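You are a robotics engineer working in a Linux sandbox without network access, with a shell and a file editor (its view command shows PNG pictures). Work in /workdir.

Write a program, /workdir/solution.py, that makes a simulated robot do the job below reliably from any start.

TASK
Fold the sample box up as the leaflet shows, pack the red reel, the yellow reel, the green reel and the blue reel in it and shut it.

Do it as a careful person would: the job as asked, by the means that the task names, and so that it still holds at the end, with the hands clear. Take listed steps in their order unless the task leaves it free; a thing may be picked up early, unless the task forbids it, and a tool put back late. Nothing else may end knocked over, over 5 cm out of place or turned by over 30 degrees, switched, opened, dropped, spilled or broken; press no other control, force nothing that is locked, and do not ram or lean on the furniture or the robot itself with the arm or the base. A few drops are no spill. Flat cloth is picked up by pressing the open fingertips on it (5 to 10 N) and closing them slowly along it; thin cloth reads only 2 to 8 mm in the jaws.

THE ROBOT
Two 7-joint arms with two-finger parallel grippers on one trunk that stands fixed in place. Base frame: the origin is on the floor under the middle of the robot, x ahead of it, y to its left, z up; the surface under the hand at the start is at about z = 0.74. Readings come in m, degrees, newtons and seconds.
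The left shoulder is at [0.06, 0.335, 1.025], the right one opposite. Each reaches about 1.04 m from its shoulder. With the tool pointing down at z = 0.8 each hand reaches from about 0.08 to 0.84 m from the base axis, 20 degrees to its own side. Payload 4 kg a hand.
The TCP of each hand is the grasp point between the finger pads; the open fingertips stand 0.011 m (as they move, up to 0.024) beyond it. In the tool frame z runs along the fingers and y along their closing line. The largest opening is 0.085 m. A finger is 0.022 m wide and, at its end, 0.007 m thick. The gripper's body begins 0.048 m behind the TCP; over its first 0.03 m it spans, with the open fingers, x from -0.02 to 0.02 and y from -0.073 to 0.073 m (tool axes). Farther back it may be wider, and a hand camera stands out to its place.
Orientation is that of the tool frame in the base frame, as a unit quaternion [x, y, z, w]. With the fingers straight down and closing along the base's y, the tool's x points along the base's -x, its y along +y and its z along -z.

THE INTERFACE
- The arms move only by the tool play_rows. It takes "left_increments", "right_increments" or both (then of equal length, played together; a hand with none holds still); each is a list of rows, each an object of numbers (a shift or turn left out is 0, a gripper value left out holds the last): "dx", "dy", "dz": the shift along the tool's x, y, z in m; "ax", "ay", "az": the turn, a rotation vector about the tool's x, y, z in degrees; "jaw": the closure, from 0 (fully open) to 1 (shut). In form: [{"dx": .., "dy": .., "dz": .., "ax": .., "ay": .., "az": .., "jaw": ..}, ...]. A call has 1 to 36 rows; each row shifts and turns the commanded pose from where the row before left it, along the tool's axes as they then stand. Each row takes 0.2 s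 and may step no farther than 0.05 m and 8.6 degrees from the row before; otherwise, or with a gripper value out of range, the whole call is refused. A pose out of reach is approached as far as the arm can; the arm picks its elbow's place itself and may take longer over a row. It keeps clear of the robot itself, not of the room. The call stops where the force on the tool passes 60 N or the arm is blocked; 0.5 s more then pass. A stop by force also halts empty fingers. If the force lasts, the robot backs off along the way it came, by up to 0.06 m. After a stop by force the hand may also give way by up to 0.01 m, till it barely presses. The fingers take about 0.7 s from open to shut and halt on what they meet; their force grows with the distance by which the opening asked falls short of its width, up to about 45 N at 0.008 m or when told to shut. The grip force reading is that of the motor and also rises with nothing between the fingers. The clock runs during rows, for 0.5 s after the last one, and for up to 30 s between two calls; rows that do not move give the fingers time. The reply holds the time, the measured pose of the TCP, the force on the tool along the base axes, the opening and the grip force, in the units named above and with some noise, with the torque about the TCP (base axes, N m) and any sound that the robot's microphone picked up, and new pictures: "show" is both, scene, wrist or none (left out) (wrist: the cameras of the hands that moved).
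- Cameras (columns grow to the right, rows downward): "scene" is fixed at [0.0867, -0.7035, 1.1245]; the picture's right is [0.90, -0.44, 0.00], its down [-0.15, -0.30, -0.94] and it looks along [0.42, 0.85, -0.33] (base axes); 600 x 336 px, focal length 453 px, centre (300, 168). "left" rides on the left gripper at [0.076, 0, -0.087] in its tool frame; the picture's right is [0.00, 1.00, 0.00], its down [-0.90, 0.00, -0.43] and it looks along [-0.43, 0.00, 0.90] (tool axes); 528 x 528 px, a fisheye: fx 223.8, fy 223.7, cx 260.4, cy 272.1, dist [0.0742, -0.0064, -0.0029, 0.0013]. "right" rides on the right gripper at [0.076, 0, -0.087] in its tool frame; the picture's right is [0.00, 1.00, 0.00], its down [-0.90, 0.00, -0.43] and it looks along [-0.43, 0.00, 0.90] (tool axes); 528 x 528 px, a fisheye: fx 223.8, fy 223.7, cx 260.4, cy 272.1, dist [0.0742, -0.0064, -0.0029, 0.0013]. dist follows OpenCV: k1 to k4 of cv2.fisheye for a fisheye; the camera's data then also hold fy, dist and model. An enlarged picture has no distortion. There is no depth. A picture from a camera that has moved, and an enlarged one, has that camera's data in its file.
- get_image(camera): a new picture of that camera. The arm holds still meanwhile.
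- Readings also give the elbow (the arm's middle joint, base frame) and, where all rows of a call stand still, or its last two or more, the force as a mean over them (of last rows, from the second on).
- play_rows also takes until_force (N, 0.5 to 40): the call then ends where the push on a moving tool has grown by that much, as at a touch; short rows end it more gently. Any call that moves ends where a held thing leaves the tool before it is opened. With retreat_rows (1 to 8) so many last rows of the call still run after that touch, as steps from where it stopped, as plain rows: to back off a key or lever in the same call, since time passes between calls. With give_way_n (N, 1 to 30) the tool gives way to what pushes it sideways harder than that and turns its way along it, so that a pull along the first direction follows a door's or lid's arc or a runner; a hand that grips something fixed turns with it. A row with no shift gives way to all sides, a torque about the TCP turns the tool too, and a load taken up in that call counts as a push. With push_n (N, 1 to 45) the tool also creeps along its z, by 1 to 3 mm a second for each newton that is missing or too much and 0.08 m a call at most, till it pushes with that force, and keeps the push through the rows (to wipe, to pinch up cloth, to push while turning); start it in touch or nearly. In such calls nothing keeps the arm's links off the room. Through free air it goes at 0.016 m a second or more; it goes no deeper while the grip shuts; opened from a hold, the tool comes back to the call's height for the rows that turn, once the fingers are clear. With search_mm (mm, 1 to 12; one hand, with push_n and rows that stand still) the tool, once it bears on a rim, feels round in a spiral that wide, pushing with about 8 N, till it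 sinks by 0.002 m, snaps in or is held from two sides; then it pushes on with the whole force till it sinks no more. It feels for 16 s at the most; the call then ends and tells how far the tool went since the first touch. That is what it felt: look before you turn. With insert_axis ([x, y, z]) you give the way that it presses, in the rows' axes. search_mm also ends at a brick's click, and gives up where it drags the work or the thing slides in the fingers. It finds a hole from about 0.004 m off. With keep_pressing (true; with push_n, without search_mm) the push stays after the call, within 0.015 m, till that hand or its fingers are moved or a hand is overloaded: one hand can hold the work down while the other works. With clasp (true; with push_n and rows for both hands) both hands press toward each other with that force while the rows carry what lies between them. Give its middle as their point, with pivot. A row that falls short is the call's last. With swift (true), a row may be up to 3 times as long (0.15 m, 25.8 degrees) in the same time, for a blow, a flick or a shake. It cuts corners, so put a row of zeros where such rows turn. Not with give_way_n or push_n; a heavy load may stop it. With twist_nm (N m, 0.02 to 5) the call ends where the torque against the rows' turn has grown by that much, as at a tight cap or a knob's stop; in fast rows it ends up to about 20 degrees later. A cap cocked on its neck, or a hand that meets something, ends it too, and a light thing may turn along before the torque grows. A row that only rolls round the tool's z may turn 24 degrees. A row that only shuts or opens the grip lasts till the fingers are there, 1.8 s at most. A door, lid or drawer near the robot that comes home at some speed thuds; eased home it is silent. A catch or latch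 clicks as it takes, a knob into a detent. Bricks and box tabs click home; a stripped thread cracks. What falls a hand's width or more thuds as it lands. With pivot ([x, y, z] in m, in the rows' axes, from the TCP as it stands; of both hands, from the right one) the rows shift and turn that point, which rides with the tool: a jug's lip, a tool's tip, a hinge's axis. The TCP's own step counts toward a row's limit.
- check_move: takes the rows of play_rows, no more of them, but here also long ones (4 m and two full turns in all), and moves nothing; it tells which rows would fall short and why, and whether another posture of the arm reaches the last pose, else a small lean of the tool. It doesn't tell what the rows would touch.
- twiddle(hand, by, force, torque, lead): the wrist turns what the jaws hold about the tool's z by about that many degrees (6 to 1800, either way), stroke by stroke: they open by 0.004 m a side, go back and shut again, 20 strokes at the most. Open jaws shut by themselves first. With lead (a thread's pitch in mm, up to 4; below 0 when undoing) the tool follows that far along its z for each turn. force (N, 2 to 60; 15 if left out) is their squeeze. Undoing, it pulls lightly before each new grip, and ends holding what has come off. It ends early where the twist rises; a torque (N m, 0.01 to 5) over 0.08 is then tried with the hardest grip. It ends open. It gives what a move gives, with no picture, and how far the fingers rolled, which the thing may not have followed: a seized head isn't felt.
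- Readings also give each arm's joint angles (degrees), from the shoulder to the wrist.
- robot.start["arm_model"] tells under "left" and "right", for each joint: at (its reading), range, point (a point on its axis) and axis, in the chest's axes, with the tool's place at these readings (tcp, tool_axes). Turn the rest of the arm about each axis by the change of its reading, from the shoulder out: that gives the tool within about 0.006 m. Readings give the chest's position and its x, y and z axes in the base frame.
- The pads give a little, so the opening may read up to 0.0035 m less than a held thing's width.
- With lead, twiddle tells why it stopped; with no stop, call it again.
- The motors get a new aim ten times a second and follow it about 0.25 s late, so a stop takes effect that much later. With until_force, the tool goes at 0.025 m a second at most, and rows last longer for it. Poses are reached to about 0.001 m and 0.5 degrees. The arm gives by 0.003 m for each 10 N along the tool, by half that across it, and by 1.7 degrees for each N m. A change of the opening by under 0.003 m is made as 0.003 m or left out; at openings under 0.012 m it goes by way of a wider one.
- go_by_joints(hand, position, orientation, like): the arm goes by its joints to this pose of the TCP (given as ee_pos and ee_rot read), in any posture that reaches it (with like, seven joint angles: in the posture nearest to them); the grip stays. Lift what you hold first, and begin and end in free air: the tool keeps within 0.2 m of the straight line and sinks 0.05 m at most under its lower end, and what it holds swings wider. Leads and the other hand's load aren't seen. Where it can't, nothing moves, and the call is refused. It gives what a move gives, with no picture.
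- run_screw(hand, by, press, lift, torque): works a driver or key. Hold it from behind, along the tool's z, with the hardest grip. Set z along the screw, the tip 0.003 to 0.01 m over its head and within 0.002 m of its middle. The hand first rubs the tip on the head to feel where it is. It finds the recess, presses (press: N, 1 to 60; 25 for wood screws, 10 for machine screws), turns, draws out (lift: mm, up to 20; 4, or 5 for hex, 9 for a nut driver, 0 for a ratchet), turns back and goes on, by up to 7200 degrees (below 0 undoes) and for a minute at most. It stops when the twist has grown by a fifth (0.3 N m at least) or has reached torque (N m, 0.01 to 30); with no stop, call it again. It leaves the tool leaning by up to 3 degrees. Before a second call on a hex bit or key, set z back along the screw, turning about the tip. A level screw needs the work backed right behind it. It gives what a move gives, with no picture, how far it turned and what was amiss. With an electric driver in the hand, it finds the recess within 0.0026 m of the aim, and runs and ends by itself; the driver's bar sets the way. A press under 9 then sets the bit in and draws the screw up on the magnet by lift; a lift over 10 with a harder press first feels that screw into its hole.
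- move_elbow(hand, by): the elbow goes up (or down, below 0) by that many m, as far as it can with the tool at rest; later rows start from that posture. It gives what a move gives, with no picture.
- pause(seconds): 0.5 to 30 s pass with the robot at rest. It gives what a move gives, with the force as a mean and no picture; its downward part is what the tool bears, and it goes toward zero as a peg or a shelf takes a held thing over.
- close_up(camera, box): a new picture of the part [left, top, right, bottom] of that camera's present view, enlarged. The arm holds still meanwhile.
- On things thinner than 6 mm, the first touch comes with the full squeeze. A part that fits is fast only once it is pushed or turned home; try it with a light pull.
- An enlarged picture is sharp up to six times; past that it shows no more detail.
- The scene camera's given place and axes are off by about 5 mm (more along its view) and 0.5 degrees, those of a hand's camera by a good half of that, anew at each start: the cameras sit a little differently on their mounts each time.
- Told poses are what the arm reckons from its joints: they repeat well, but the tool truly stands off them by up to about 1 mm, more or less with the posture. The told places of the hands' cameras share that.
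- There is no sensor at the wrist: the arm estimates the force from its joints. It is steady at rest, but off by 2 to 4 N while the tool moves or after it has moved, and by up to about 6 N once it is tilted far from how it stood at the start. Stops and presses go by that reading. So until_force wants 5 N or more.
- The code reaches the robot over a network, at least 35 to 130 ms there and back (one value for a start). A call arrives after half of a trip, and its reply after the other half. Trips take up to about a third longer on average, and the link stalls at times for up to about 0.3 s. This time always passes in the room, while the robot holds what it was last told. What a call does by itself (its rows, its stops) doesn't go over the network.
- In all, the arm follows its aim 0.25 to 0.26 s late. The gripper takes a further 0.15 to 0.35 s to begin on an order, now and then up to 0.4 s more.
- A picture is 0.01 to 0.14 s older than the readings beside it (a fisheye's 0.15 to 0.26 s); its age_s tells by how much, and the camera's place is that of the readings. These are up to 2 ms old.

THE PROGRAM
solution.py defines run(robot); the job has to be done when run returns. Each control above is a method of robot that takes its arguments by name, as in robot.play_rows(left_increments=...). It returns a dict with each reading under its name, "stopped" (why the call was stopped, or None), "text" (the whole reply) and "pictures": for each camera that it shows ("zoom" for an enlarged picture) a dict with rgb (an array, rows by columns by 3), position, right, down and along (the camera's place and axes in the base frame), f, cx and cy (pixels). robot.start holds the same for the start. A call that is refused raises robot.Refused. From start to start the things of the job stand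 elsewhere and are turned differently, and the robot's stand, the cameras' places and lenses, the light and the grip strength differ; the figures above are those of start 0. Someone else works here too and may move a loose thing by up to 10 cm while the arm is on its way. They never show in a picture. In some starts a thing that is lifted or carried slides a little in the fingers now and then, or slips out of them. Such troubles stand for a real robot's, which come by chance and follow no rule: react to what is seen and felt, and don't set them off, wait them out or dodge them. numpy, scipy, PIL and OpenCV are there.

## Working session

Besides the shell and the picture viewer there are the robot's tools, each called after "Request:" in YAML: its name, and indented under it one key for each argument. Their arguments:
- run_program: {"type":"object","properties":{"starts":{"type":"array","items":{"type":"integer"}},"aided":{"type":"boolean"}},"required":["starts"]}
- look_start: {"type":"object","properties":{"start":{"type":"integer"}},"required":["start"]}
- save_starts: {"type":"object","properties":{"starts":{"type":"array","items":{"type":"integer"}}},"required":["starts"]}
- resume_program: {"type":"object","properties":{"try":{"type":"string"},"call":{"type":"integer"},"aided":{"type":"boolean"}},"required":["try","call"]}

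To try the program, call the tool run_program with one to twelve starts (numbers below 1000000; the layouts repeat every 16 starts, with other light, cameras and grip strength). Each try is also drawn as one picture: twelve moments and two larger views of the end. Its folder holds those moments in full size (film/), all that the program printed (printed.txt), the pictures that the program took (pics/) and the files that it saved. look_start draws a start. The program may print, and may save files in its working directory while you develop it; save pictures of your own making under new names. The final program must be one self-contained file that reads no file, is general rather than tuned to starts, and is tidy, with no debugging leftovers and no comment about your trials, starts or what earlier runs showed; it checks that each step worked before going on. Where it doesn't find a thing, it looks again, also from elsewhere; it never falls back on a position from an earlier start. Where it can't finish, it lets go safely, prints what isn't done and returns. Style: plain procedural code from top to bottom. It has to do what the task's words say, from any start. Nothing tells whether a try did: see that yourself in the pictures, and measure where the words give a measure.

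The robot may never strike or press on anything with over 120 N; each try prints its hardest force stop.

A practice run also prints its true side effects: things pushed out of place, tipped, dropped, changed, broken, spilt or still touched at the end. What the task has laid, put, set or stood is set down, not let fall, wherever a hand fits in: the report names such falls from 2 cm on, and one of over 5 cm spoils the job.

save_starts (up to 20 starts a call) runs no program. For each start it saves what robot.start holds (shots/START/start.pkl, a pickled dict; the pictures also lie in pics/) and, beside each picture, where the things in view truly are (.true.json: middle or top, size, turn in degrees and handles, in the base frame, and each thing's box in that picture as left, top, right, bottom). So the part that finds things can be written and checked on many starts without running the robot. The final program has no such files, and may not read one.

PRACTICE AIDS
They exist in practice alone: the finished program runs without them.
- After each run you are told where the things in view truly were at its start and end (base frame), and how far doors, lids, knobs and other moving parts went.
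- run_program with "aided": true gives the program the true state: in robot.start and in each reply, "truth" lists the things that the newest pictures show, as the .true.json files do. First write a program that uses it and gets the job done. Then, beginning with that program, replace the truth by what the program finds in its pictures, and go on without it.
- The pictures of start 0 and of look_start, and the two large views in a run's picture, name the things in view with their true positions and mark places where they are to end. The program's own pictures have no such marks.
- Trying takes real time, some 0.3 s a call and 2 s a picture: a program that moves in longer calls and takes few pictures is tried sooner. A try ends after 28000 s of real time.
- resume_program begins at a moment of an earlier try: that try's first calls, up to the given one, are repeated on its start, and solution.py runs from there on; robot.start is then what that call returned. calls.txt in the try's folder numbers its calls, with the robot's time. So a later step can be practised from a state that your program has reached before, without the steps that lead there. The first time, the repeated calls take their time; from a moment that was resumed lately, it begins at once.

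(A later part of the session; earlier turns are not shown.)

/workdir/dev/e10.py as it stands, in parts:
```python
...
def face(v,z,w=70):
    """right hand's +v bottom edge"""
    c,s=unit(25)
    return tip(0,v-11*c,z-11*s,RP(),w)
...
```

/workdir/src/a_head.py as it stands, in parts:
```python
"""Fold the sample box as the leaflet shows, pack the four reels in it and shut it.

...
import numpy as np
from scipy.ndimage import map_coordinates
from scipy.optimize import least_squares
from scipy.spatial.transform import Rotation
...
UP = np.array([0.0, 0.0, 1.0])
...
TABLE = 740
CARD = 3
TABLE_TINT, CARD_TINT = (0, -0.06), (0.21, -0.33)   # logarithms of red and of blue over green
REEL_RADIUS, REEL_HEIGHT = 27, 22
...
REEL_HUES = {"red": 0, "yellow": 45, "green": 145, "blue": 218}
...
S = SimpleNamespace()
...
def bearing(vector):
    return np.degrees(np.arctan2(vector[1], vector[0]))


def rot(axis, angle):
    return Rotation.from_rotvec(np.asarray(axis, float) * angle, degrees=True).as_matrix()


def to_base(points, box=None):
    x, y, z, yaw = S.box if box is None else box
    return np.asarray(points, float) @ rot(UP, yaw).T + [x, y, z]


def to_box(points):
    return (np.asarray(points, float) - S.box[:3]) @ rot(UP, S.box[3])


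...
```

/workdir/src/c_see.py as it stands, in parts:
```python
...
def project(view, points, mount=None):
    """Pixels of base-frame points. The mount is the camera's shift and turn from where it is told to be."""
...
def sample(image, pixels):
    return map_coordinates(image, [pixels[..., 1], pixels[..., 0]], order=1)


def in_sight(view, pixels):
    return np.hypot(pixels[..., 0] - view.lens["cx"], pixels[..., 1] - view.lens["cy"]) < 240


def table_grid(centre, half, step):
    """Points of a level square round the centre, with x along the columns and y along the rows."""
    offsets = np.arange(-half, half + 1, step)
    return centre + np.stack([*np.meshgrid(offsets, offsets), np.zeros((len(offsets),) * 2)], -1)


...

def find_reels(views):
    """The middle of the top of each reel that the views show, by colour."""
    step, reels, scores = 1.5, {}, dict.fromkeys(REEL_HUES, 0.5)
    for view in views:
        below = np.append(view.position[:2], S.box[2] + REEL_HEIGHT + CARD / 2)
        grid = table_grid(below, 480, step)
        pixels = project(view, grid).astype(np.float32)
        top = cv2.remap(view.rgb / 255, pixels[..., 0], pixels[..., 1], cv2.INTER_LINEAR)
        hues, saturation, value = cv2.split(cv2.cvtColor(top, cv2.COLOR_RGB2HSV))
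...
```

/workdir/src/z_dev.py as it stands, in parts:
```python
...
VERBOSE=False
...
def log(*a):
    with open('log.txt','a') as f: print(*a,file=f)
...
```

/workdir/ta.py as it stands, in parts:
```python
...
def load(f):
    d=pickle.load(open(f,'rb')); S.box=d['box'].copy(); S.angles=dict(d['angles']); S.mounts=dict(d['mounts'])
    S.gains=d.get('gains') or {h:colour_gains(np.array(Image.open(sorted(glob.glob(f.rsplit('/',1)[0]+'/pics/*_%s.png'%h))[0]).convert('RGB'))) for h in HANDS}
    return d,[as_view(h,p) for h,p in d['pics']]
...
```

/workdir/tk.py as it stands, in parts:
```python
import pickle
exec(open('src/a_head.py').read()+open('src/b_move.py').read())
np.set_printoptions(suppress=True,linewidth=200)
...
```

```bash
cd /workdir && cat ta.py; for s in 25 24 27 16 30; do echo $s $(ls runs/066_start$s | grep -E "reel|packed" | head -40| tr '\n' ' ' | sed 's/.pkl//g'); done
```

```text
import pickle,glob,sys
exec(open('src/a_head.py').read()+open('src/c_see.py').read())
from PIL import Image
np.set_printoptions(suppress=True,linewidth=200)
def load(f):
    d=pickle.load(open(f,'rb')); S.box=d['box'].copy(); S.angles=dict(d['angles']); S.mounts=dict(d['mounts'])
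    S.gains=d.get('gains') or {h:colour_gains(np.array(Image.open(sorted(glob.glob(f.rsplit('/',1)[0]+'/pics/*_%s.png'%h))[0]).convert('RGB'))) for h in HANDS}
    return d,[as_view(h,p) for h,p in d['pics']]
def draw(view,k=2):
    im=cv2.resize(np.clip(view.rgb*1.3,0,255).astype(np.uint8),None,fx=k,fy=k,interpolation=cv2.INTER_CUBIC)
    p,px,n=silhouette(view)
    for q in px: cv2.circle(im,tuple(np.round((q+.5)*k-.5).astype(int)),1,(255,0,0),-1)
    for q in card_edges(view,3)[1]: cv2.circle(im,tuple(np.round((q+.5)*k-.5).astype(int)),1,(0,255,0),-1)
    return im
25 d021_reels d022_reel d023_reel d025_packed d026_reel d027_reel d029_packed d030_reel d031_reel d033_packed d034_reel d035_reel d037_reels d038_reels d039_reels d040_reel d041_reel d043_reels d044_reels d045_reels d046_reel d047_reel d049_reels d050_reels d051_reels d052_reel d053_reel d055_reels d056_reels d057_reels d058_reel d059_reel d061_reels d062_reels d063_reels d064_reel d065_reel d067_reels d068_reels d069_reels
24 d020_reels d021_reel d022_reel d024_packed d025_reel d026_reel d028_reels d029_reel d030_reel d032_reels d033_reel d034_reel d036_reels d037_reel d038_reel d040_reels d041_reel d042_reel d044_reels d045_reel d046_reel d048_reels d049_reel d050_reel d052_reels d053_reel d054_reel d056_reels d057_reel d058_reel d060_reels d061_reel d062_reel d064_reels d065_reel d066_reel d068_reels d069_reel d070_reel state_pack_reels
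27 d021_reels d022_reel d023_reel d025_packed d026_reel d027_reel d029_packed d030_reel d031_reel d033_reels d034_reels d035_reels d036_reel d037_reel d039_reels d040_reels d041_reels d042_reel d043_reel d045_reels d046_reels d047_reels d048_reel d049_reel d051_reels d052_reels d053_reels d054_reel d055_reel d057_reels d058_reels d059_reels d060_reel d061_reel d063_packed d064_reel d065_reel d067_reels d068_reels d069_reels
16 d020_reels d021_reel d022_reel d024_packed d025_reel d026_reel d028_packed d029_reel d030_reel d032_reels d033_reels d034_reels d035_reel d036_reel d038_reels d039_reels d040_reels d041_reel d042_reel d044_reels d045_reels d046_reels d047_reel d048_reel d050_packed d051_reel d052_reel d054_reels d055_reels d056_reels d057_reel d058_reel d060_reels d061_reels d062_reels d063_reel d064_reel d066_packed state_pack_reels
30 d021_reels d022_reel d023_reel d025_reels d026_reels d027_reel d028_reel d030_packed d031_reel d032_reel d034_packed d035_reel d036_reel d038_packed d039_reel d040_reel d042_packed state_pack_reels
```

```bash
cd /workdir && python te.py reel 'runs/066*/d*_reel.pkl' | awk '{print}' | head -60
```

```text
066_start16/d030_reel.pkl green 
066_start16/d036_reel.pkl green 
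066_start16/d042_reel.pkl green 
066_start16/d052_reel.pkl blue 
066_start16/d058_reel.pkl blue 
066_start24/d026_reel.pkl yellow b
066_start24/d030_reel.pkl yellow b
066_start24/d034_reel.pkl yellow b
066_start24/d038_reel.pkl yellow b
066_start24/d042_reel.pkl yellow b
066_start24/d046_reel.pkl yellow b
066_start24/d050_reel.pkl yellow b
066_start24/d054_reel.pkl yellow b
066_start24/d058_reel.pkl yellow b
066_start24/d062_reel.pkl yellow b
066_start24/d066_reel.pkl yellow b
066_start24/d070_reel.pkl yellow b
066_start25/d035_reel.pkl blue 
066_start25/d041_reel.pkl blue 
066_start25/d047_reel.pkl blue 
066_start25/d053_reel.pkl blue 
066_start25/d059_reel.pkl blue 
066_start25/d065_reel.pkl blue 
066_start25/d071_reel.pkl blue 
066_start25/d077_reel.pkl blue 
066_start25/d083_reel.pkl blue 
066_start25/d089_reel.pkl blue 
066_start25/d095_reel.pkl blue 
066_start25/d101_reel.pkl blue 
066_start27/d031_reel.pkl green 
066_start27/d037_reel.pkl green 
066_start27/d043_reel.pkl green 
066_start27/d049_reel.pkl green 
066_start27/d055_reel.pkl green 
066_start30/d023_reel.pkl red r!6
```

```bash
cd /workdir && cat > tr.py <<'E'
exec(open('ta.py').read()); VERBOSE=True
ims=[]
for f in sys.argv[2:]:
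    d,vs=load(f); print(f)
    for v in vs:
        r=find_reels([v]); im=np.clip(v.rgb*1.3,0,255).astype(np.uint8).copy()
        for c,p in r.items(): cv2.circle(im,tuple(np.round(project(v,p)).astype(int)),3,(255,0,255),-1)
        ims.append(im)
n=min(3,len(ims))
while len(ims)%n: ims.append(ims[0]*0)
Image.fromarray(np.vstack([np.hstack(ims[i:i+n]) for i in range(0,len(ims),n)])).save(sys.argv[1])
E
python tr.py v1.png runs/066_start16/d030_reel.pkl runs/066_start24/d026_reel.pkl runs/066_start25/d035_reel.pkl runs/066_start27/d031_reel.pkl runs/066_start30/d028_reel.pkl runs/066_start27/d065_reel.pkl
```

```text
runs/066_start16/d030_reel.pkl
     reel red right [15. 32. 23.] [ 0.29  0.02  0.69  2.26 -0.51  1.45]
     reel yellow right [-30.  39.  23.] [ 0.26  0.01  0.54  2.64 -0.69  1.69]
     reel green right [212. -30.  23.] [0.66 0.17 0.75 0.59 0.48 0.93]
runs/066_start24/d026_reel.pkl
     reel red right [17. 24. 24.] [ 0.13  0.    0.58  3.05 -0.92  1.47]
     reel red right [ -68. -449.   24.] [ 0.33  0.01  0.69  3.65 -0.95  0.73]
     reel yellow right [ 192. -224.   24.] [0.64 0.07 0.69 0.64 0.42 1.75]
     reel blue right [210. -91.  24.] [0.85 0.12 0.54 1.18 0.88 1.13]
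runs/066_start25/d035_reel.pkl
     reel red right [16. 28. 23.] [ 0.23  0.01  0.66  3.08 -0.78  1.49]
     reel yellow right [-18.  44.  23.] [ 0.12  0.    0.69  3.4  -1.02  1.86]
     reel blue right [ 195. -200.   23.] [0.54 0.04 0.7  0.6  0.21 1.16]
     reel blue right [-234. -323.   23.] [ 0.38  0.01  0.52  4.54 -1.31  0.52]
runs/066_start27/d031_reel.pkl
     reel red right [  75. -398.   24.] [ 0.43  0.06  0.67  3.87 -0.66  0.74]
     reel green right [195. -50.  24.] [0.68 0.14 0.78 0.66 0.49 1.03]
runs/066_start30/d028_reel.pkl
     reel red left [351. 340.  23.] [0.81 0.15 0.62 0.4  1.   1.52]
     reel yellow left [210. 206.  23.] [ 0.2   0.    0.82  1.86 -0.56  2.66]
runs/066_start27/d065_reel.pkl
     reel blue right [453. -84.  24.] [0.75 0.15 0.73 0.48 0.75 1.  ]
```

View /workdir/v1.png

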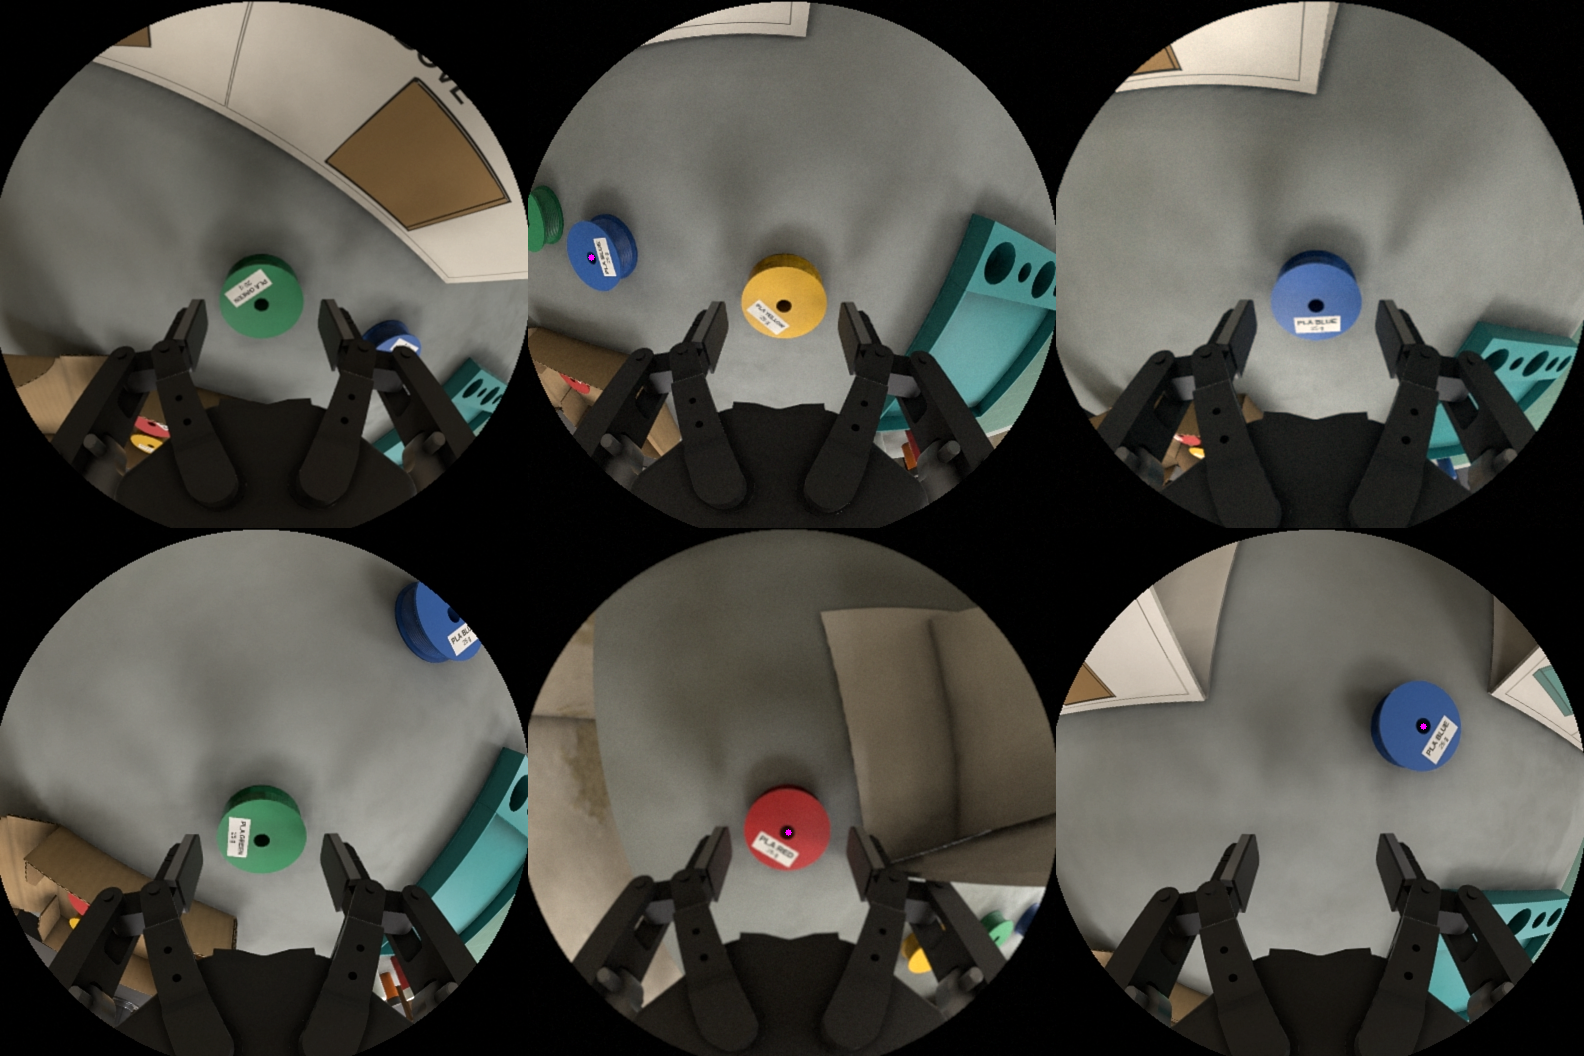

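```bash
cd /workdir && ls runs/066_start30/film; cat runs/066_start30/printed.txt | head -5; grep -B3 -A3 SETBACK runs/066_start26/log.txt | cut -c1-200; python - <<'E'
import pickle,glob,numpy as np
for s in (30,):
    last={}
    for f in sorted(glob.glob('runs/066_start%d/d*.pkl'%s)):
        d=pickle.load(open(f,'rb'))
        for n,t in d['things'].items():
            if 'leaf' in n or 'caddy' in n:
                c=(t.get('centre'),t.get('yaw'))
                if last.get(n)!=c: print(f,n,c,t.get('size')); last[n]=c
E
python - <<'E'
import pickle,glob,numpy as np
for f in sorted(glob.glob('/workdir/runs/066_start*')):
    d=pickle.load(open(sorted(glob.glob(f+'/d*.pkl'))[-1],'rb'))
    print(f[-7:],[(n,np.round(t['centre'],3).tolist(),t.get('yaw')) for n,t in d['things'].items() if 'leaf' in n])
E
```

```text
00_0s.png
01_37s.png
02_80s.png
03_110s.png
04_157s.png
05_201s.png
06_295s.png
07_370s.png
08_468s.png
09_602s.png
10_835s.png
11_961s.png
setback: the red reel is not where it was
The box is folded, packed and shut.
   grasp green right [246. -19.   0.] turn 0 lean 12 cost 0.0
   reels g(248 -20)e(1.3 0.3)
   reels g(290 10)e(2.8 -0.8)
SETBACK the green reel is not where it was
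   reels r(30 33)e(0.4 -0.1) y(-34 32)e(0.9 -0.6) g(286 13)e(-1.1 -0.1) b(208 -101)e(0.4 0.9)
   reels r(29 34)e(-1.2 1.3) g(286 11)e(-1.2 -0.2) b(208 -103)e(0.3 0.8)
   reels r(30 34)e(-0.3 1.6) g(287 12)e(-0.3 0.1) b(207 -102)e(-0.3 1.1)
runs/066_start30/d027_reel.pkl box leaflet ([0.864, -0.004, 0.873], -84.0) [0.42, 0.193, 0.265]
runs/066_start30/d028_reel.pkl box leaflet ([0.866, -0.006, 0.873], -85.0) [0.42, 0.193, 0.265]
start16 [('box leaflet', [0.768, 0.021, 0.873], -93.0)]
start19 [('box leaflet', [0.925, -0.051, 0.873], -84.0)]
start21 []
start22 [('box leaflet', [0.815, 0.096, 0.873], -94.0)]
start23 [('box leaflet', [0.81, -0.024, 0.873], -82.0)]
start24 []
start25 [('box leaflet', [0.916, 0.071, 0.873], -88.0)]
start26 [('box leaflet', [0.878, 0.014, 0.873], -101.0)]
start27 [('box leaflet', [0.903, 0.111, 0.873], -85.0)]
start28 [('box leaflet', [1.049, 0.147, 0.873], -76.0)]
start30 [('box leaflet', [0.866, -0.006, 0.873], -85.0)]
start31 [('box leaflet', [0.881, -0.055, 0.873], -86.0)]
```

View /workdir/runs/066_start30/film.png

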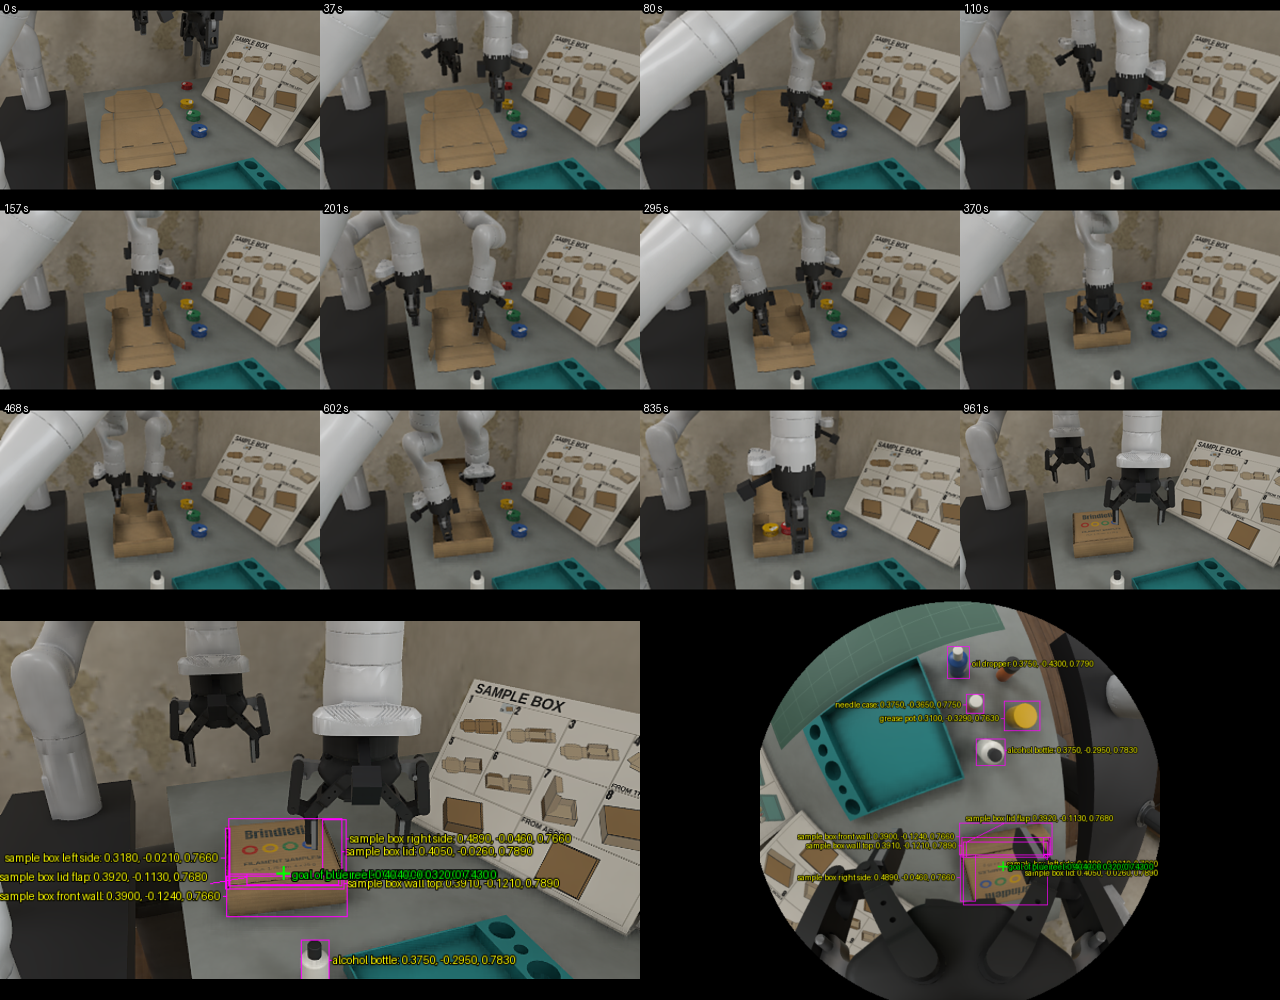

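```bash
cd /workdir; cat > tb.py <<'E'
exec(open('ta.py').read()); VERBOSE=False
ims=[]
for f in sys.argv[2:]:
    d,vs=load(f); v=vs[0]
    soft=cv2.GaussianBlur(v.rgb,(0,0),2)+1
    r,b=np.log(soft[...,0]/soft[...,1]),np.log(soft[...,2]/soft[...,1])
    im=np.clip(v.rgb*1.2,0,255).astype(np.uint8)
    c=cv2.applyColorMap(np.clip((r+0.1)/0.25*255,0,255).astype(np.uint8),cv2.COLORMAP_JET)[...,::-1]
    c2=cv2.applyColorMap(np.clip((b+0.25)/0.35*255,0,255).astype(np.uint8),cv2.COLORMAP_JET)[...,::-1]
    ims.append(cv2.resize(np.vstack([im,c,c2]),None,fx=.6,fy=.6,interpolation=cv2.INTER_AREA))
Image.fromarray(np.hstack(ims)).save(sys.argv[1])
E
python tb.py v1.png runs/066_start30/d026_reels.pkl runs/066_start30/d028_reel.pkl runs/066_start27/d065_reel.pkl runs/066_start25/d021_reels.pkl runs/066_start28/d02[1-3]_reels.pkl; grep -h -E "grasp|down " runs/066_start28/log.txt runs/066_start31/log.txt | cut -c1-150;  grep -A3 "press R(.* 205.* " runs/066_start16/log.txt | tail -4
```

```text
   grasp red left [249. 254.   0.] turn 0 lean 16 cost 0.8
down L(33.2 32.5 16.2) F(-0 0 1) j6=63 sw=33 w54
   grasp yellow left [308. 125.   0.] turn 0 lean 32 cost 4.0
down L(-32.0 32.1 27.1) F(0 1 2) j6=56 sw=30 w53
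   grasp green right [301. -70.   0.] turn 0 lean 16 cost 0.8
down R(32.5 -31.1 15.5) F(-1 -2 1) j6=58 sw=40 w54
   grasp blue right [275.  29.   0.] turn 0 lean 20 cost 1.6
down R(-37.1 -30.9 18.0) F(-1 -2 4) j6=49 sw=31 w54
   grasp red left [265. 153.   0.] turn 0 lean 12 cost 0.0
down L(33.1 32.4 13.4) F(0 -1 1) j6=49 sw=32 w54
   grasp yellow right [ 330. -193.    0.] turn 0 lean 12 cost 0.0
down R(-31.4 34.0 12.6) F(-1 -0 -1) j6=44 sw=33 w54
   grasp green right [346.  -3.   0.] turn 0 lean 12 cost 0.0
down R(32.4 -30.9 13.5) F(1 1 2) j6=44 sw=32 w53
   grasp blue right [205. -72.   0.] turn 0 lean 4 cost 0.1
down R(-36.3 -30.2 8.0) F(-1 -1 7) j6=37 sw=29 w54
press R(-0.1 205.2 4.7) F(-4 -4 40) j6=28 sw=-2
  bite L(-0.9 363.7 -0.2) F(3 9 1) j6=8 sw=4
  bite L(-1.0 363.6 -0.1) F(5 22 1) j6=8 sw=4
  bite L(-1.1 363.7 0.1) F(7 37 4) j6=9 sw=3
```

View /workdir/v1.png

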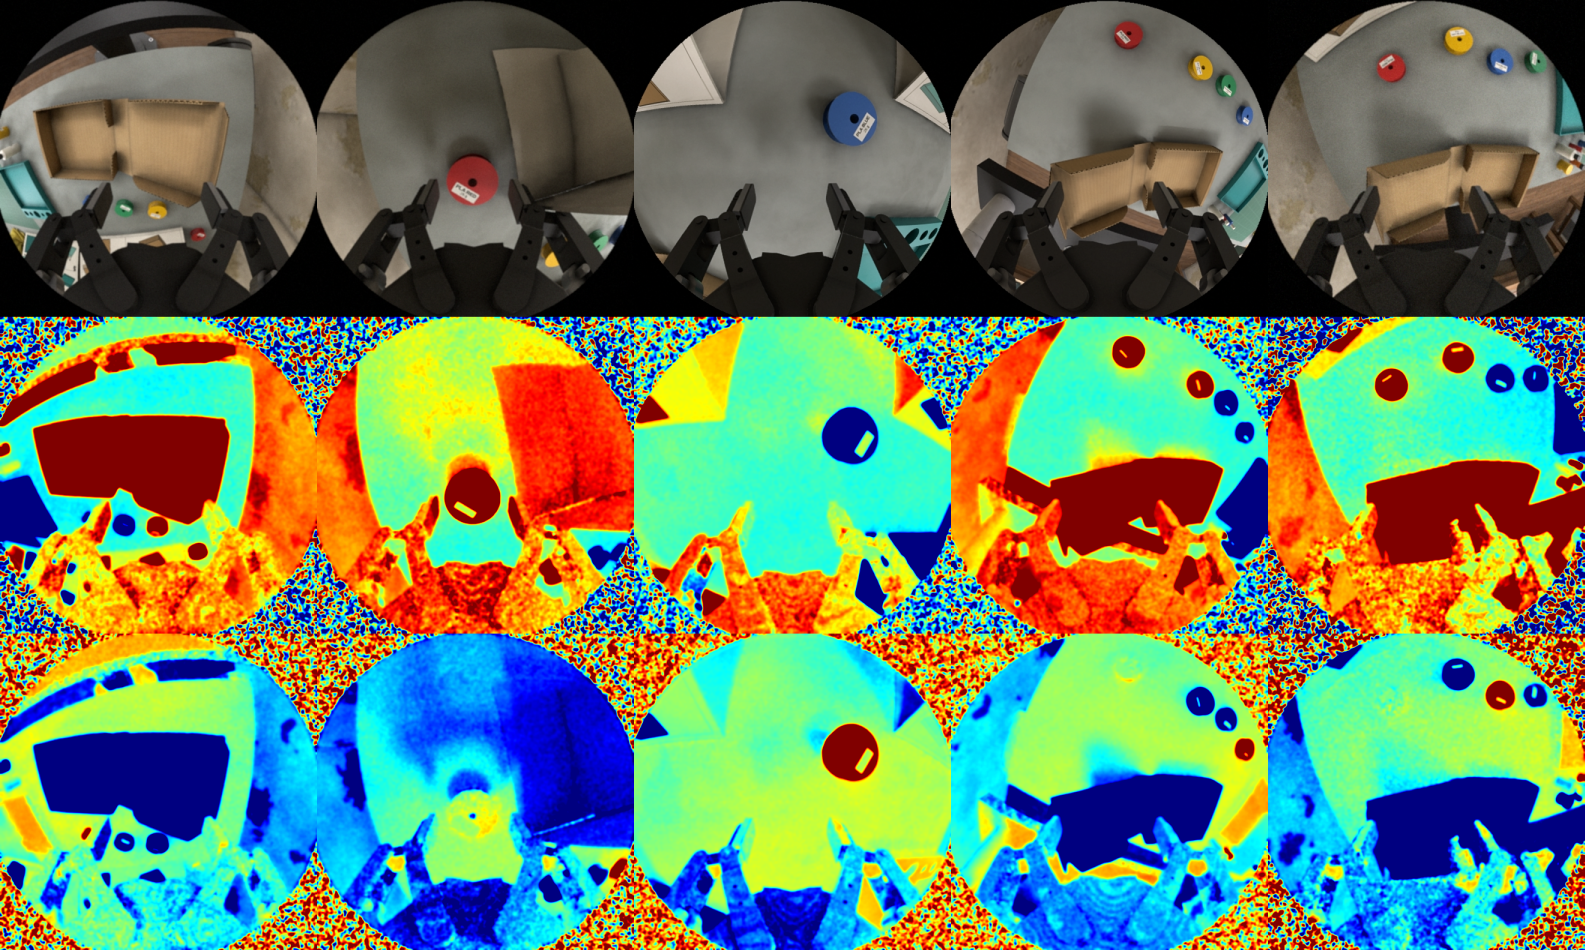

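```bash
cd /workdir && python - <<'E'
def sub(path, old, new):
    s=open(path).read()
    assert s.count(old)==1, (path, old, s.count(old))
    open(path,'w').write(s.replace(old,new))
B='src/b_move.py'; D='src/d_job.py'; A='src/a_head.py'; C='src/c_see.py'
sub(A,'from scipy.ndimage import map_coordinates\n','from scipy import ndimage\n')
sub(C,'return map_coordinates(','return ndimage.map_coordinates(')
s=open(C).read()
a=s.index('def find_reels(views):')
s=s[:a]+'''def reel_match(points, below, height):
    """How well a patch has the shape of a reel, as seen from a height over the point below. Gives its middle too."""
    away = points.mean(axis=0) - below
    axes, slant = rot(UP, bearing(away)), np.linalg.norm(away) / height
    along, across, _ = ((points - below) @ axes).T
    excess = np.ptp(along) - 2 * REEL_RADIUS
    misfit = np.hypot(np.ptp(across) - 2 * REEL_RADIUS, max(-excess, excess - REEL_HEIGHT * slant, 0))
    middle = below + axes @ [along.max() - REEL_RADIUS, across.min() + np.ptp(across) / 2, 0]
    return np.exp(-(misfit / 14) ** 2), slant, middle


def find_reels(views):
    """The middle of the top of each reel that the views show, by colour. A reel has a hole, and a label on one face."""
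    reels, scores = {}, dict.fromkeys(REEL_HUES, 0.2)
    for view in views:
        below = np.append(view.position[:2], TABLE + REEL_HEIGHT + CARD / 2)
        grid = table_grid(below, 540, 1.5)
        pixels = project(view, grid).astype(np.float32)
        top = cv2.remap(view.rgb / 255, pixels[..., 0], pixels[..., 1], cv2.INTER_LINEAR)
        hues, saturation, value = cv2.split(cv2.cvtColor(top, cv2.COLOR_RGB2HSV))
        smooth = cv2.GaussianBlur(value, (0, 0), 1.6)
        for colour, hue in REEL_HUES.items():
            pure, light = {"yellow": (0.58, 0.9), "red": (0.4, 0.4)}.get(colour, (0.3, 0.4))
            mask = (np.abs((hues - hue + 180) % 360 - 180) < 16) & in_sight(view, pixels)
            mask &= (saturation > pure) & (value > light * view.bright / 255)
            mask = cv2.morphologyEx(mask.astype(np.uint8), cv2.MORPH_OPEN, np.ones((3, 3), np.uint8))
            for contour in cv2.findContours(mask, cv2.RETR_EXTERNAL, cv2.CHAIN_APPROX_NONE)[0]:
                if len(contour) < 65:
                    continue
                patch = cv2.fillConvexPoly(np.zeros_like(mask), cv2.convexHull(contour), 1) > 0
                match, slant, middle = reel_match(grid[patch], below, view.position[2] - below[2])
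                near = np.linalg.norm(grid - middle, axis=2) < 11
                if match < 0.4 or not near.any():
                    continue
                hole, usual = np.argmin(smooth[near]), np.median(value[patch])
                depth = 1 - smooth[near][hole] / usual
                label = np.mean((saturation[patch] < 0.25) & (value[patch] > usual * 0.9))
                score = match + min(label * 10, 0.5) - 0.3 * slant
                print("     reel", colour, view.hand, np.round(to_box(middle)), np.round([match, label, depth, slant, score], 2)) if VERBOSE else None  #DEV
                if score > scores[colour] and depth > (0.1 if label > 0.02 else 0.25):
                    scores[colour], reels[colour] = score, grid[near][hole]
    return reels


def map_table(view, reels):
    """Mark on the map where the view shows bare table (smooth patches of its grey) or one of these reels."""
    level = np.log(cv2.GaussianBlur(view.rgb, (0, 0), 1.5) + 5)
    red = level[..., 0] - level[..., 1]
    smooth = (np.hypot(*np.gradient(level[..., 1])) < 0.025) & (np.abs(red) < 0.07) & (view.light > 0.4 * view.bright)
    patches, count = ndimage.label(smooth)
    grey = np.abs(ndimage.mean(red, patches, range(count + 1))) < 0.028
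    pixels = project(view, S.cells)
    S.bare = S.bare | in_sight(view, pixels) & (sample((smooth & grey[patches]) * 1.0, pixels) > 0.5)
    for reel in reels.values():
        behind = view.position + (reel - view.position) * (view.position[2] - TABLE) / (view.position[2] - reel[2])
        for middle in (reel, behind):
            S.bare |= np.linalg.norm((S.cells - middle)[..., :2], axis=2) < REEL_RADIUS + 8


def room_on_table():
    """How far each cell of the map is from whatever else stands on the table, or is unseen; below 0 within that."""
    u, v, _ = np.moveaxis(to_box(S.cells), -1, 0)
    taken = ~S.bare & ((np.abs(u) > 150) | (v < -140) | (v > 370))
    taken = ndimage.binary_opening(taken, np.ones((4, 4)))
    return (ndimage.distance_transform_edt(~taken) - ndimage.distance_transform_edt(taken)) * CELL
'''
open(C,'w').write(s)
sub(A,'CARD = 3\n','CELL = 5            # of the map of the table\nCARD = 3\n')
E
python te.py reel 'runs/06[3-6]*/d*_reel.pkl' 'runs/06[3-6]*/d*_packed.pkl' | head -40 &
cat > tm.py <<'E'
exec(open('ta.py').read()); VERBOSE=False
ims=[]
for g in sys.argv[2:]:
    first=True
    for f in sorted(sum((glob.glob(x) for x in g.split('+')),[])):
        d,vs=load(f)
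        if first: S.cells=table_grid(np.array([600,0,TABLE]),550,CELL); S.bare=np.zeros(S.cells.shape[:2],bool); first=False
        for v in vs: map_table(v,find_reels([v]))
    r=room_on_table(); im=np.zeros((*r.shape,3),np.uint8); im[r>0]=(90,90,90); im[S.bare]=(160,160,160); im[r<0]=(150,40,40)
    im=cv2.resize(im,None,fx=1.6,fy=1.6,interpolation=cv2.INTER_NEAREST)
    px=lambda p:np.round((np.array(p)[...,:2]-S.cells[0,0,:2])/CELL*1.6).astype(np.int32)
    for n,t in d['things'].items():
        if n.startswith('sample box ') or 'size' not in t or 'centre' not in t: continue
        c=np.array(t['centre'])*1000; h=np.array(t['size'])*500
        cv2.polylines(im,[px(c+np.array([[1,1,0],[1,-1,0],[-1,-1,0],[-1,1,0]])*h@rot(UP,t.get('yaw',0)).T)],True,(255,255,0),1)
    im=np.ascontiguousarray(im[::-1]); cv2.putText(im,f.split('/')[1],(3,12),0,.45,(255,255,255)); ims.append(im)
n=min(4,len(ims))
while len(ims)%n: ims.append(ims[0]*0)
Image.fromarray(np.vstack([np.hstack(ims[i:i+n]) for i in range(0,len(ims),n)])).save(sys.argv[1])
E
python tm.py v1.png $(for s in 16 19 22 23 24 25 26 27 28 30 31; do echo "runs/066_start$s/d0[2-4]*_reel*.pkl"; done | sed 's/\*/\\*/g' | xargs -I{} echo "'{}'" | xargs -n1 echo | tr '\n' ' ' | sed 's/^/ /' >/dev/null; echo) 2>/dev/null; set -f; python tm.py v1.png $(for s in 16 19 22 23 24 25 26 27 28 30 31; do echo "runs/066_start$s/d0[2-4]*_reel*.pkl"; done); set +f; wait
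```

```text
063_start18/d026_packed.pkl yellow r y b!39
063_start20/d023_packed.pkl red r b!32
063_start20/d024_reel.pkl yellow y g b!31
066_start19/d030_reel.pkl green y!4 g b
066_start22/d028_packed.pkl yellow r y g!32
066_start24/d024_packed.pkl red r g b!5
066_start24/d049_reel.pkl yellow r!4 y g b
066_start25/d027_reel.pkl yellow y g b!38
066_start26/d040_reel.pkl blue y!4 b
066_start27/d030_reel.pkl green r g b!4
066_start27/d036_reel.pkl green r g b!6
066_start27/d042_reel.pkl green r g b!28
066_start27/d048_reel.pkl green r g b!5
066_start27/d054_reel.pkl green r g b!6
066_start27/d060_reel.pkl green r g b!6
066_start28/d034_packed.pkl green r y g b!4
066_start30/d023_reel.pkl red r!6
066_start31/d022_reel.pkl red r g b!38
066_start31/d024_packed.pkl red r b!32
066_start31/d028_reel.pkl yellow y g!5
066_start31/d030_packed.pkl yellow r y b!34
```

View /workdir/v1.png

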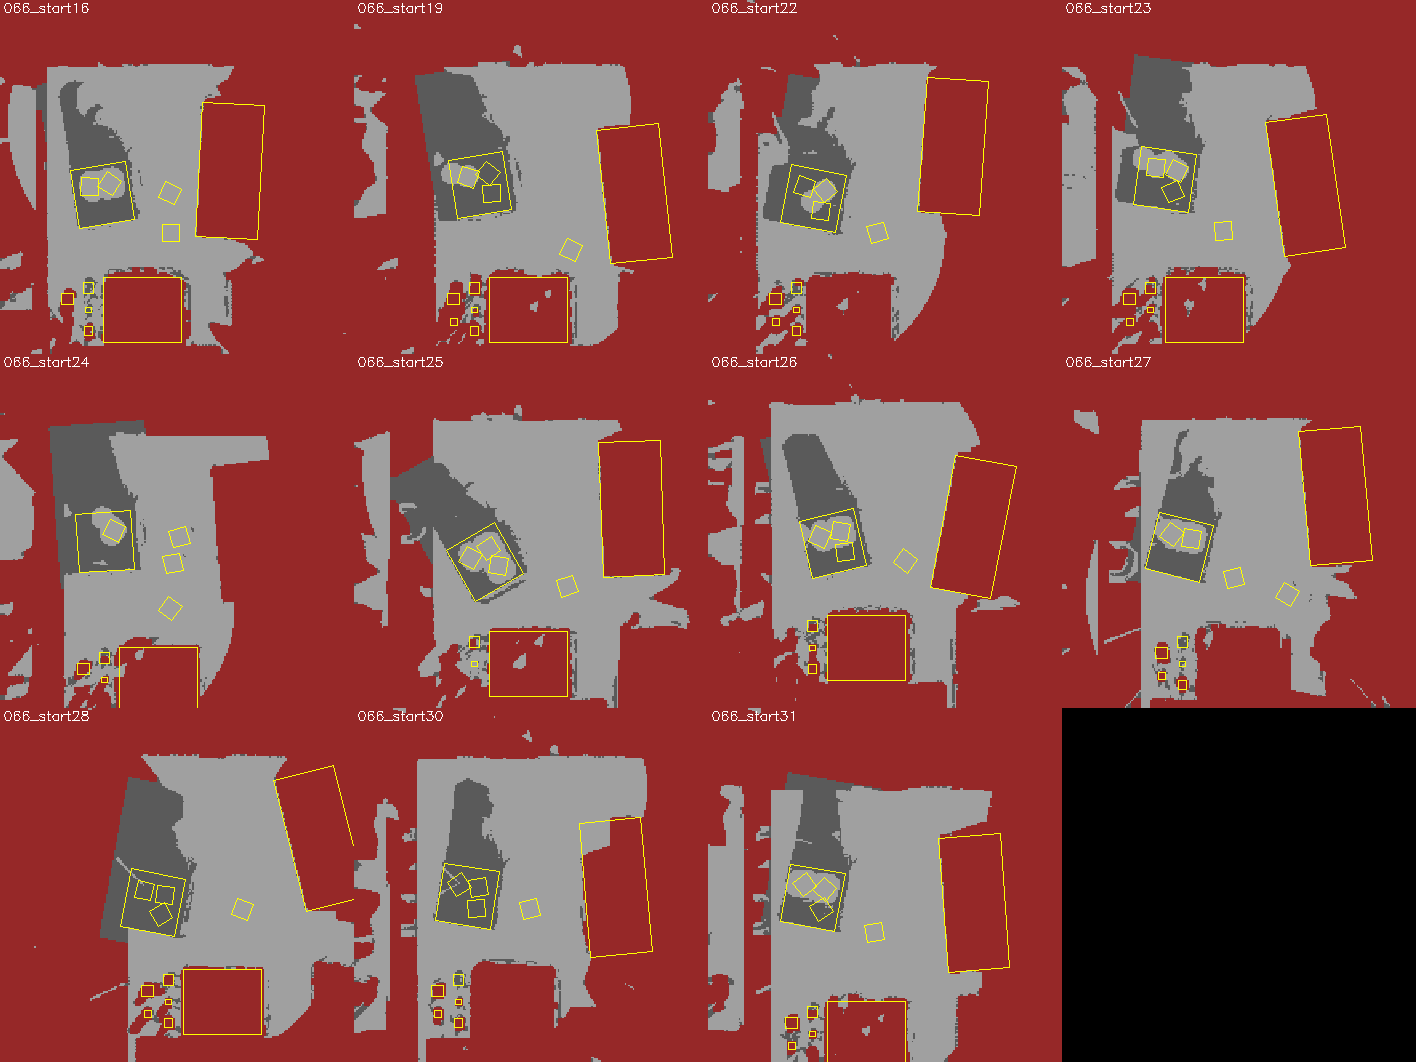

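```bash
cd /workdir && python tr.py v1.png runs/063_start18/d026_packed.pkl runs/063_start20/d024_reel.pkl runs/066_start22/d028_packed.pkl runs/066_start25/d027_reel.pkl runs/066_start27/d042_reel.pkl runs/066_start31/d022_reel.pkl runs/066_start31/d030_packed.pkl | grep -E "runs|blue|green"; python te.py reel 'runs/06[3-6]*/d*_reels.pkl' 'runs/06[3-6]*/d*_survey.pkl' | awk '{k=$1; sub(/\/.*/,"",k); if (n[k]++<3) print}'
```

```text
runs/063_start18/d026_packed.pkl
     reel blue left [ 190. -159.   24.] [0.7  0.13 0.43 1.72 0.68]
runs/063_start20/d024_reel.pkl
     reel green left [255.  89.  23.] [0.8  0.15 0.73 0.79 1.06]
     reel blue left [230. -56.  23.] [0.81 0.01 0.59 1.44 0.46]
runs/066_start22/d028_packed.pkl
     reel green left [183.  68.  24.] [0.79 0.   0.29 0.89 0.52]
runs/066_start25/d027_reel.pkl
     reel green left [249. -98.  24.] [0.98 0.16 0.73 0.5  1.33]
     reel blue left [ 205. -167.   24.] [0.47 0.04 0.7  1.19 0.54]
runs/066_start27/d042_reel.pkl
     reel green right [192. -53.  24.] [0.78 0.16 0.74 0.45 1.15]
     reel blue right [349. -54.  24.] [0.77 0.08 0.29 0.69 1.07]
runs/066_start31/d022_reel.pkl
     reel green left [345.   5.  24.] [0.96 0.16 0.72 1.07 1.14]
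     reel blue left [220. -46.  24.] [0.72 0.02 0.62 1.64 0.42]
runs/066_start31/d030_packed.pkl
     reel blue right [184. -56.  23.] [0.51 0.16 0.53 1.03 0.7 ]
063_start18/d001_survey.pkl None r y!4 b g
063_start19/d036_reels.pkl yellow r g b
063_start19/d041_reels.pkl yellow r g b
063_start19/d046_reels.pkl yellow r g b
063_start20/d001_survey.pkl None r y!4 g b
063_start25/d001_survey.pkl None r!4 g b y
063_start25/d002_survey.pkl None r!5 g b y
063_start25/d003_survey.pkl None r!4 g b y
063_start27/d026_reels.pkl red y g b
063_start27/d027_reels.pkl red r!5
066_start16/d033_reels.pkl yellow r g b
066_start16/d039_reels.pkl yellow r g b
066_start16/d045_reels.pkl yellow r g b
066_start23/d001_survey.pkl None r y b g!7
066_start25/d001_survey.pkl None r!4 g b y
066_start25/d038_reels.pkl yellow r g b
066_start25/d044_reels.pkl yellow r g b
066_start26/d033_reels.pkl yellow r g b
066_start27/d034_reels.pkl yellow r g
066_start27/d040_reels.pkl yellow r g
066_start27/d045_reels.pkl red r g y!7
066_start30/d001_survey.pkl None r!4 y b g
066_start30/d025_reels.pkl red y g b
066_start30/d026_reels.pkl red y g b
066_start31/d020_reels.pkl red r b y!6
066_start31/d026_reels.pkl yellow r g b y!4
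066_start31/d031_reels.pkl green r b
```

```bash
cd /workdir && python - <<'E'
def sub(path, old, new):
    s=open(path).read()
    assert s.count(old)==1, (path, old, s.count(old))
    open(path,'w').write(s.replace(old,new))
C='src/c_see.py'
sub(C,'''                hole, usual = np.argmin(smooth[near]), np.median(value[patch])
                depth = 1 - smooth[near][hole] / usual
                label = np.mean((saturation[patch] < 0.25) & (value[patch] > usual * 0.9))
''','''                hole = grid[near][smooth[near].argmin()]
                ring = np.abs(np.linalg.norm(grid - hole, axis=2) - 11) < 1
                depth = 1 - smooth[near].min() / np.percentile(smooth[ring], 10)
                label = np.mean((saturation[patch] < 0.25) & (value[patch] > 0.9 * np.median(value[patch])))
''')
sub(C,'''                if score > scores[colour] and depth > (0.1 if label > 0.02 else 0.25):
                    scores[colour], reels[colour] = score, grid[near][hole]
''','''                if score > scores[colour] and depth > 0.2:
                    scores[colour], reels[colour] = score, hole
''')
E
cat > ts.py <<'E'
# stats of reel candidates: true vs false
exec(open('/workdir/ta.py').read()); VERBOSE=True
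from multiprocessing import Pool
import builtins
def one(f):
    rows=[]
    d,vs=load(f)
    globals()['print']=lambda *a: rows.append(a)
    out=[]
    for v in vs:
        rows.clear(); r=find_reels([v])
        for _,c,h,m,s in rows:
            t=d['things'].get(c+' reel')
            if t: out.append((f[5:],c,round(np.linalg.norm(to_base(m)[:2]-1000*np.array(t['centre'][:2]))),*map(float,s), round(np.linalg.norm(r[c][:2]-1000*np.array(t['centre'][:2]))) if c in r else -1))
    return out
fs=sorted(sum((glob.glob(g) for g in sys.argv[1:]),[]))
R=sum(Pool(6).map(one,fs),[])
good=np.array([r[3:8] for r in R if r[2]<10])
builtins.print(len(good),'match label depth slant score percentiles'); builtins.print(np.round(np.percentile(good,[0,1,5,50],axis=0),2))
for r in R:
    if (r[2]>=10 and r[5]>0.12) or (r[2]<10 and r[5]<0.25) : builtins.print(*r)
E
nproc; python ts.py 'runs/06[3-6]*/d*_reel*.pkl' 'runs/06[3-6]*/d*_packed.pkl' 'runs/06[3-6]*/d*_survey.pkl' 'runs/066*/d*_inspect.pkl' | head -50
```

```text
2
1872 match label depth slant score percentiles
[[ 0.45  0.   -2.13  0.06  0.24]
 [ 0.61  0.04  0.22  0.11  0.6 ]
 [ 0.72  0.06  0.34  0.15  0.9 ]
 [ 0.98  0.11  0.57  0.71  1.25]]
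063_start18/d001_survey.pkl red 4 1.0 0.05 0.22 1.56 1.03 3
063_start18/d020_reels.pkl red 14 0.99 0.0 0.36 1.14 0.65 3
063_start18/d020_reels.pkl yellow 14 0.86 0.0 0.34 0.89 0.59 4
063_start18/d024_reel.pkl green 11 0.67 0.14 0.65 0.96 0.88 2
063_start18/d030_reel.pkl yellow 11 0.47 0.03 0.27 2.24 0.13 -1
063_start19/d001_survey.pkl green 11 0.91 0.1 0.35 1.84 0.86 2
063_start19/d001_survey.pkl blue 8 0.8 0.14 0.21 2.26 0.62 3
063_start20/d020_reels.pkl yellow 13 0.88 0.04 0.56 0.51 1.12 2
063_start25/d001_survey.pkl green 8 0.45 0.18 0.21 1.8 0.41 4
063_start25/d001_survey.pkl red 6 0.75 0.02 0.16 1.63 0.47 -1
063_start25/d002_survey.pkl red 5 0.79 0.01 -1.34 1.61 0.43 -1
063_start25/d003_survey.pkl green 11 0.93 0.19 0.33 0.58 1.26 2
063_start25/d004_survey.pkl green 10 0.93 0.19 0.31 0.58 1.26 3
063_start27/d025_reels.pkl yellow 13 1.0 0.05 0.37 1.22 1.12 4
063_start27/d027_reels.pkl red 16 0.95 0.0 0.29 0.79 0.71 5
063_start28/d001_survey.pkl yellow 11 0.85 0.05 0.43 1.19 1.0 3
063_start28/d001_survey.pkl red 18 0.96 0.0 0.15 0.96 0.67 -1
063_start28/d001_survey.pkl yellow 13 1.0 0.0 0.52 0.65 0.8 3
066_start16/d015_inspect.pkl blue 17 0.89 0.06 0.21 2.04 0.78 6
066_start16/d017_inspect.pkl yellow 5 0.8 0.08 -2.13 0.92 1.03 -1
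066_start16/d034_reels.pkl blue 10 0.99 0.12 0.44 0.95 1.21 1
066_start16/d056_reels.pkl blue 10 0.99 0.11 0.44 0.95 1.21 0
066_start16/d062_reels.pkl blue 11 0.99 0.11 0.45 0.95 1.21 0
066_start19/d001_survey.pkl blue 3 0.91 0.12 0.21 2.27 0.73 2
066_start19/d001_survey.pkl yellow 12 1.0 0.09 0.52 0.58 1.32 2
066_start19/d016_inspect.pkl green 11 0.96 0.1 0.39 2.01 0.86 2
066_start21/d015_inspect.pkl blue 14 0.88 0.0 0.36 2.06 0.28 3
066_start21/d017_inspect.pkl blue 13 0.91 0.0 0.34 2.07 0.29 4
066_start21/d019_inspect.pkl blue 13 0.89 0.0 0.34 2.06 0.29 3
066_start21/d021_inspect.pkl blue 15 0.88 0.0 0.32 2.06 0.26 5
066_start21/d023_inspect.pkl blue 16 0.9 0.0 0.27 2.05 0.29 6
066_start21/d025_inspect.pkl blue 13 0.87 0.0 0.35 2.06 0.25 4
066_start22/d017_inspect.pkl yellow 8 1.0 0.02 -0.04 0.8 0.99 -1
066_start22/d019_inspect.pkl yellow 10 0.85 0.08 0.38 0.67 1.15 1
066_start23/d016_inspect.pkl blue 13 0.77 0.1 0.5 2.0 0.67 3
066_start23/d021_reels.pkl red 14 0.98 0.0 0.37 1.13 0.64 4
066_start24/d020_reels.pkl blue 11 1.0 0.11 0.66 0.96 1.21 3
066_start24/d024_packed.pkl blue 16 0.95 0.04 0.41 0.61 1.15 5
066_start24/d025_reel.pkl green 12 0.93 0.05 0.56 1.23 1.07 3
066_start24/d028_reels.pkl blue 10 1.0 0.12 0.64 0.96 1.21 2
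066_start24/d029_reel.pkl green 14 0.96 0.04 0.55 1.22 1.03 3
066_start24/d032_reels.pkl blue 11 1.0 0.12 0.63 0.96 1.21 2
066_start24/d033_reel.pkl green 12 0.97 0.05 0.56 1.23 1.11 2
066_start24/d036_reels.pkl blue 10 1.0 0.11 0.64 0.96 1.21 3
066_start24/d037_reel.pkl green 13 0.92 0.05 0.55 1.22 1.01 3
```

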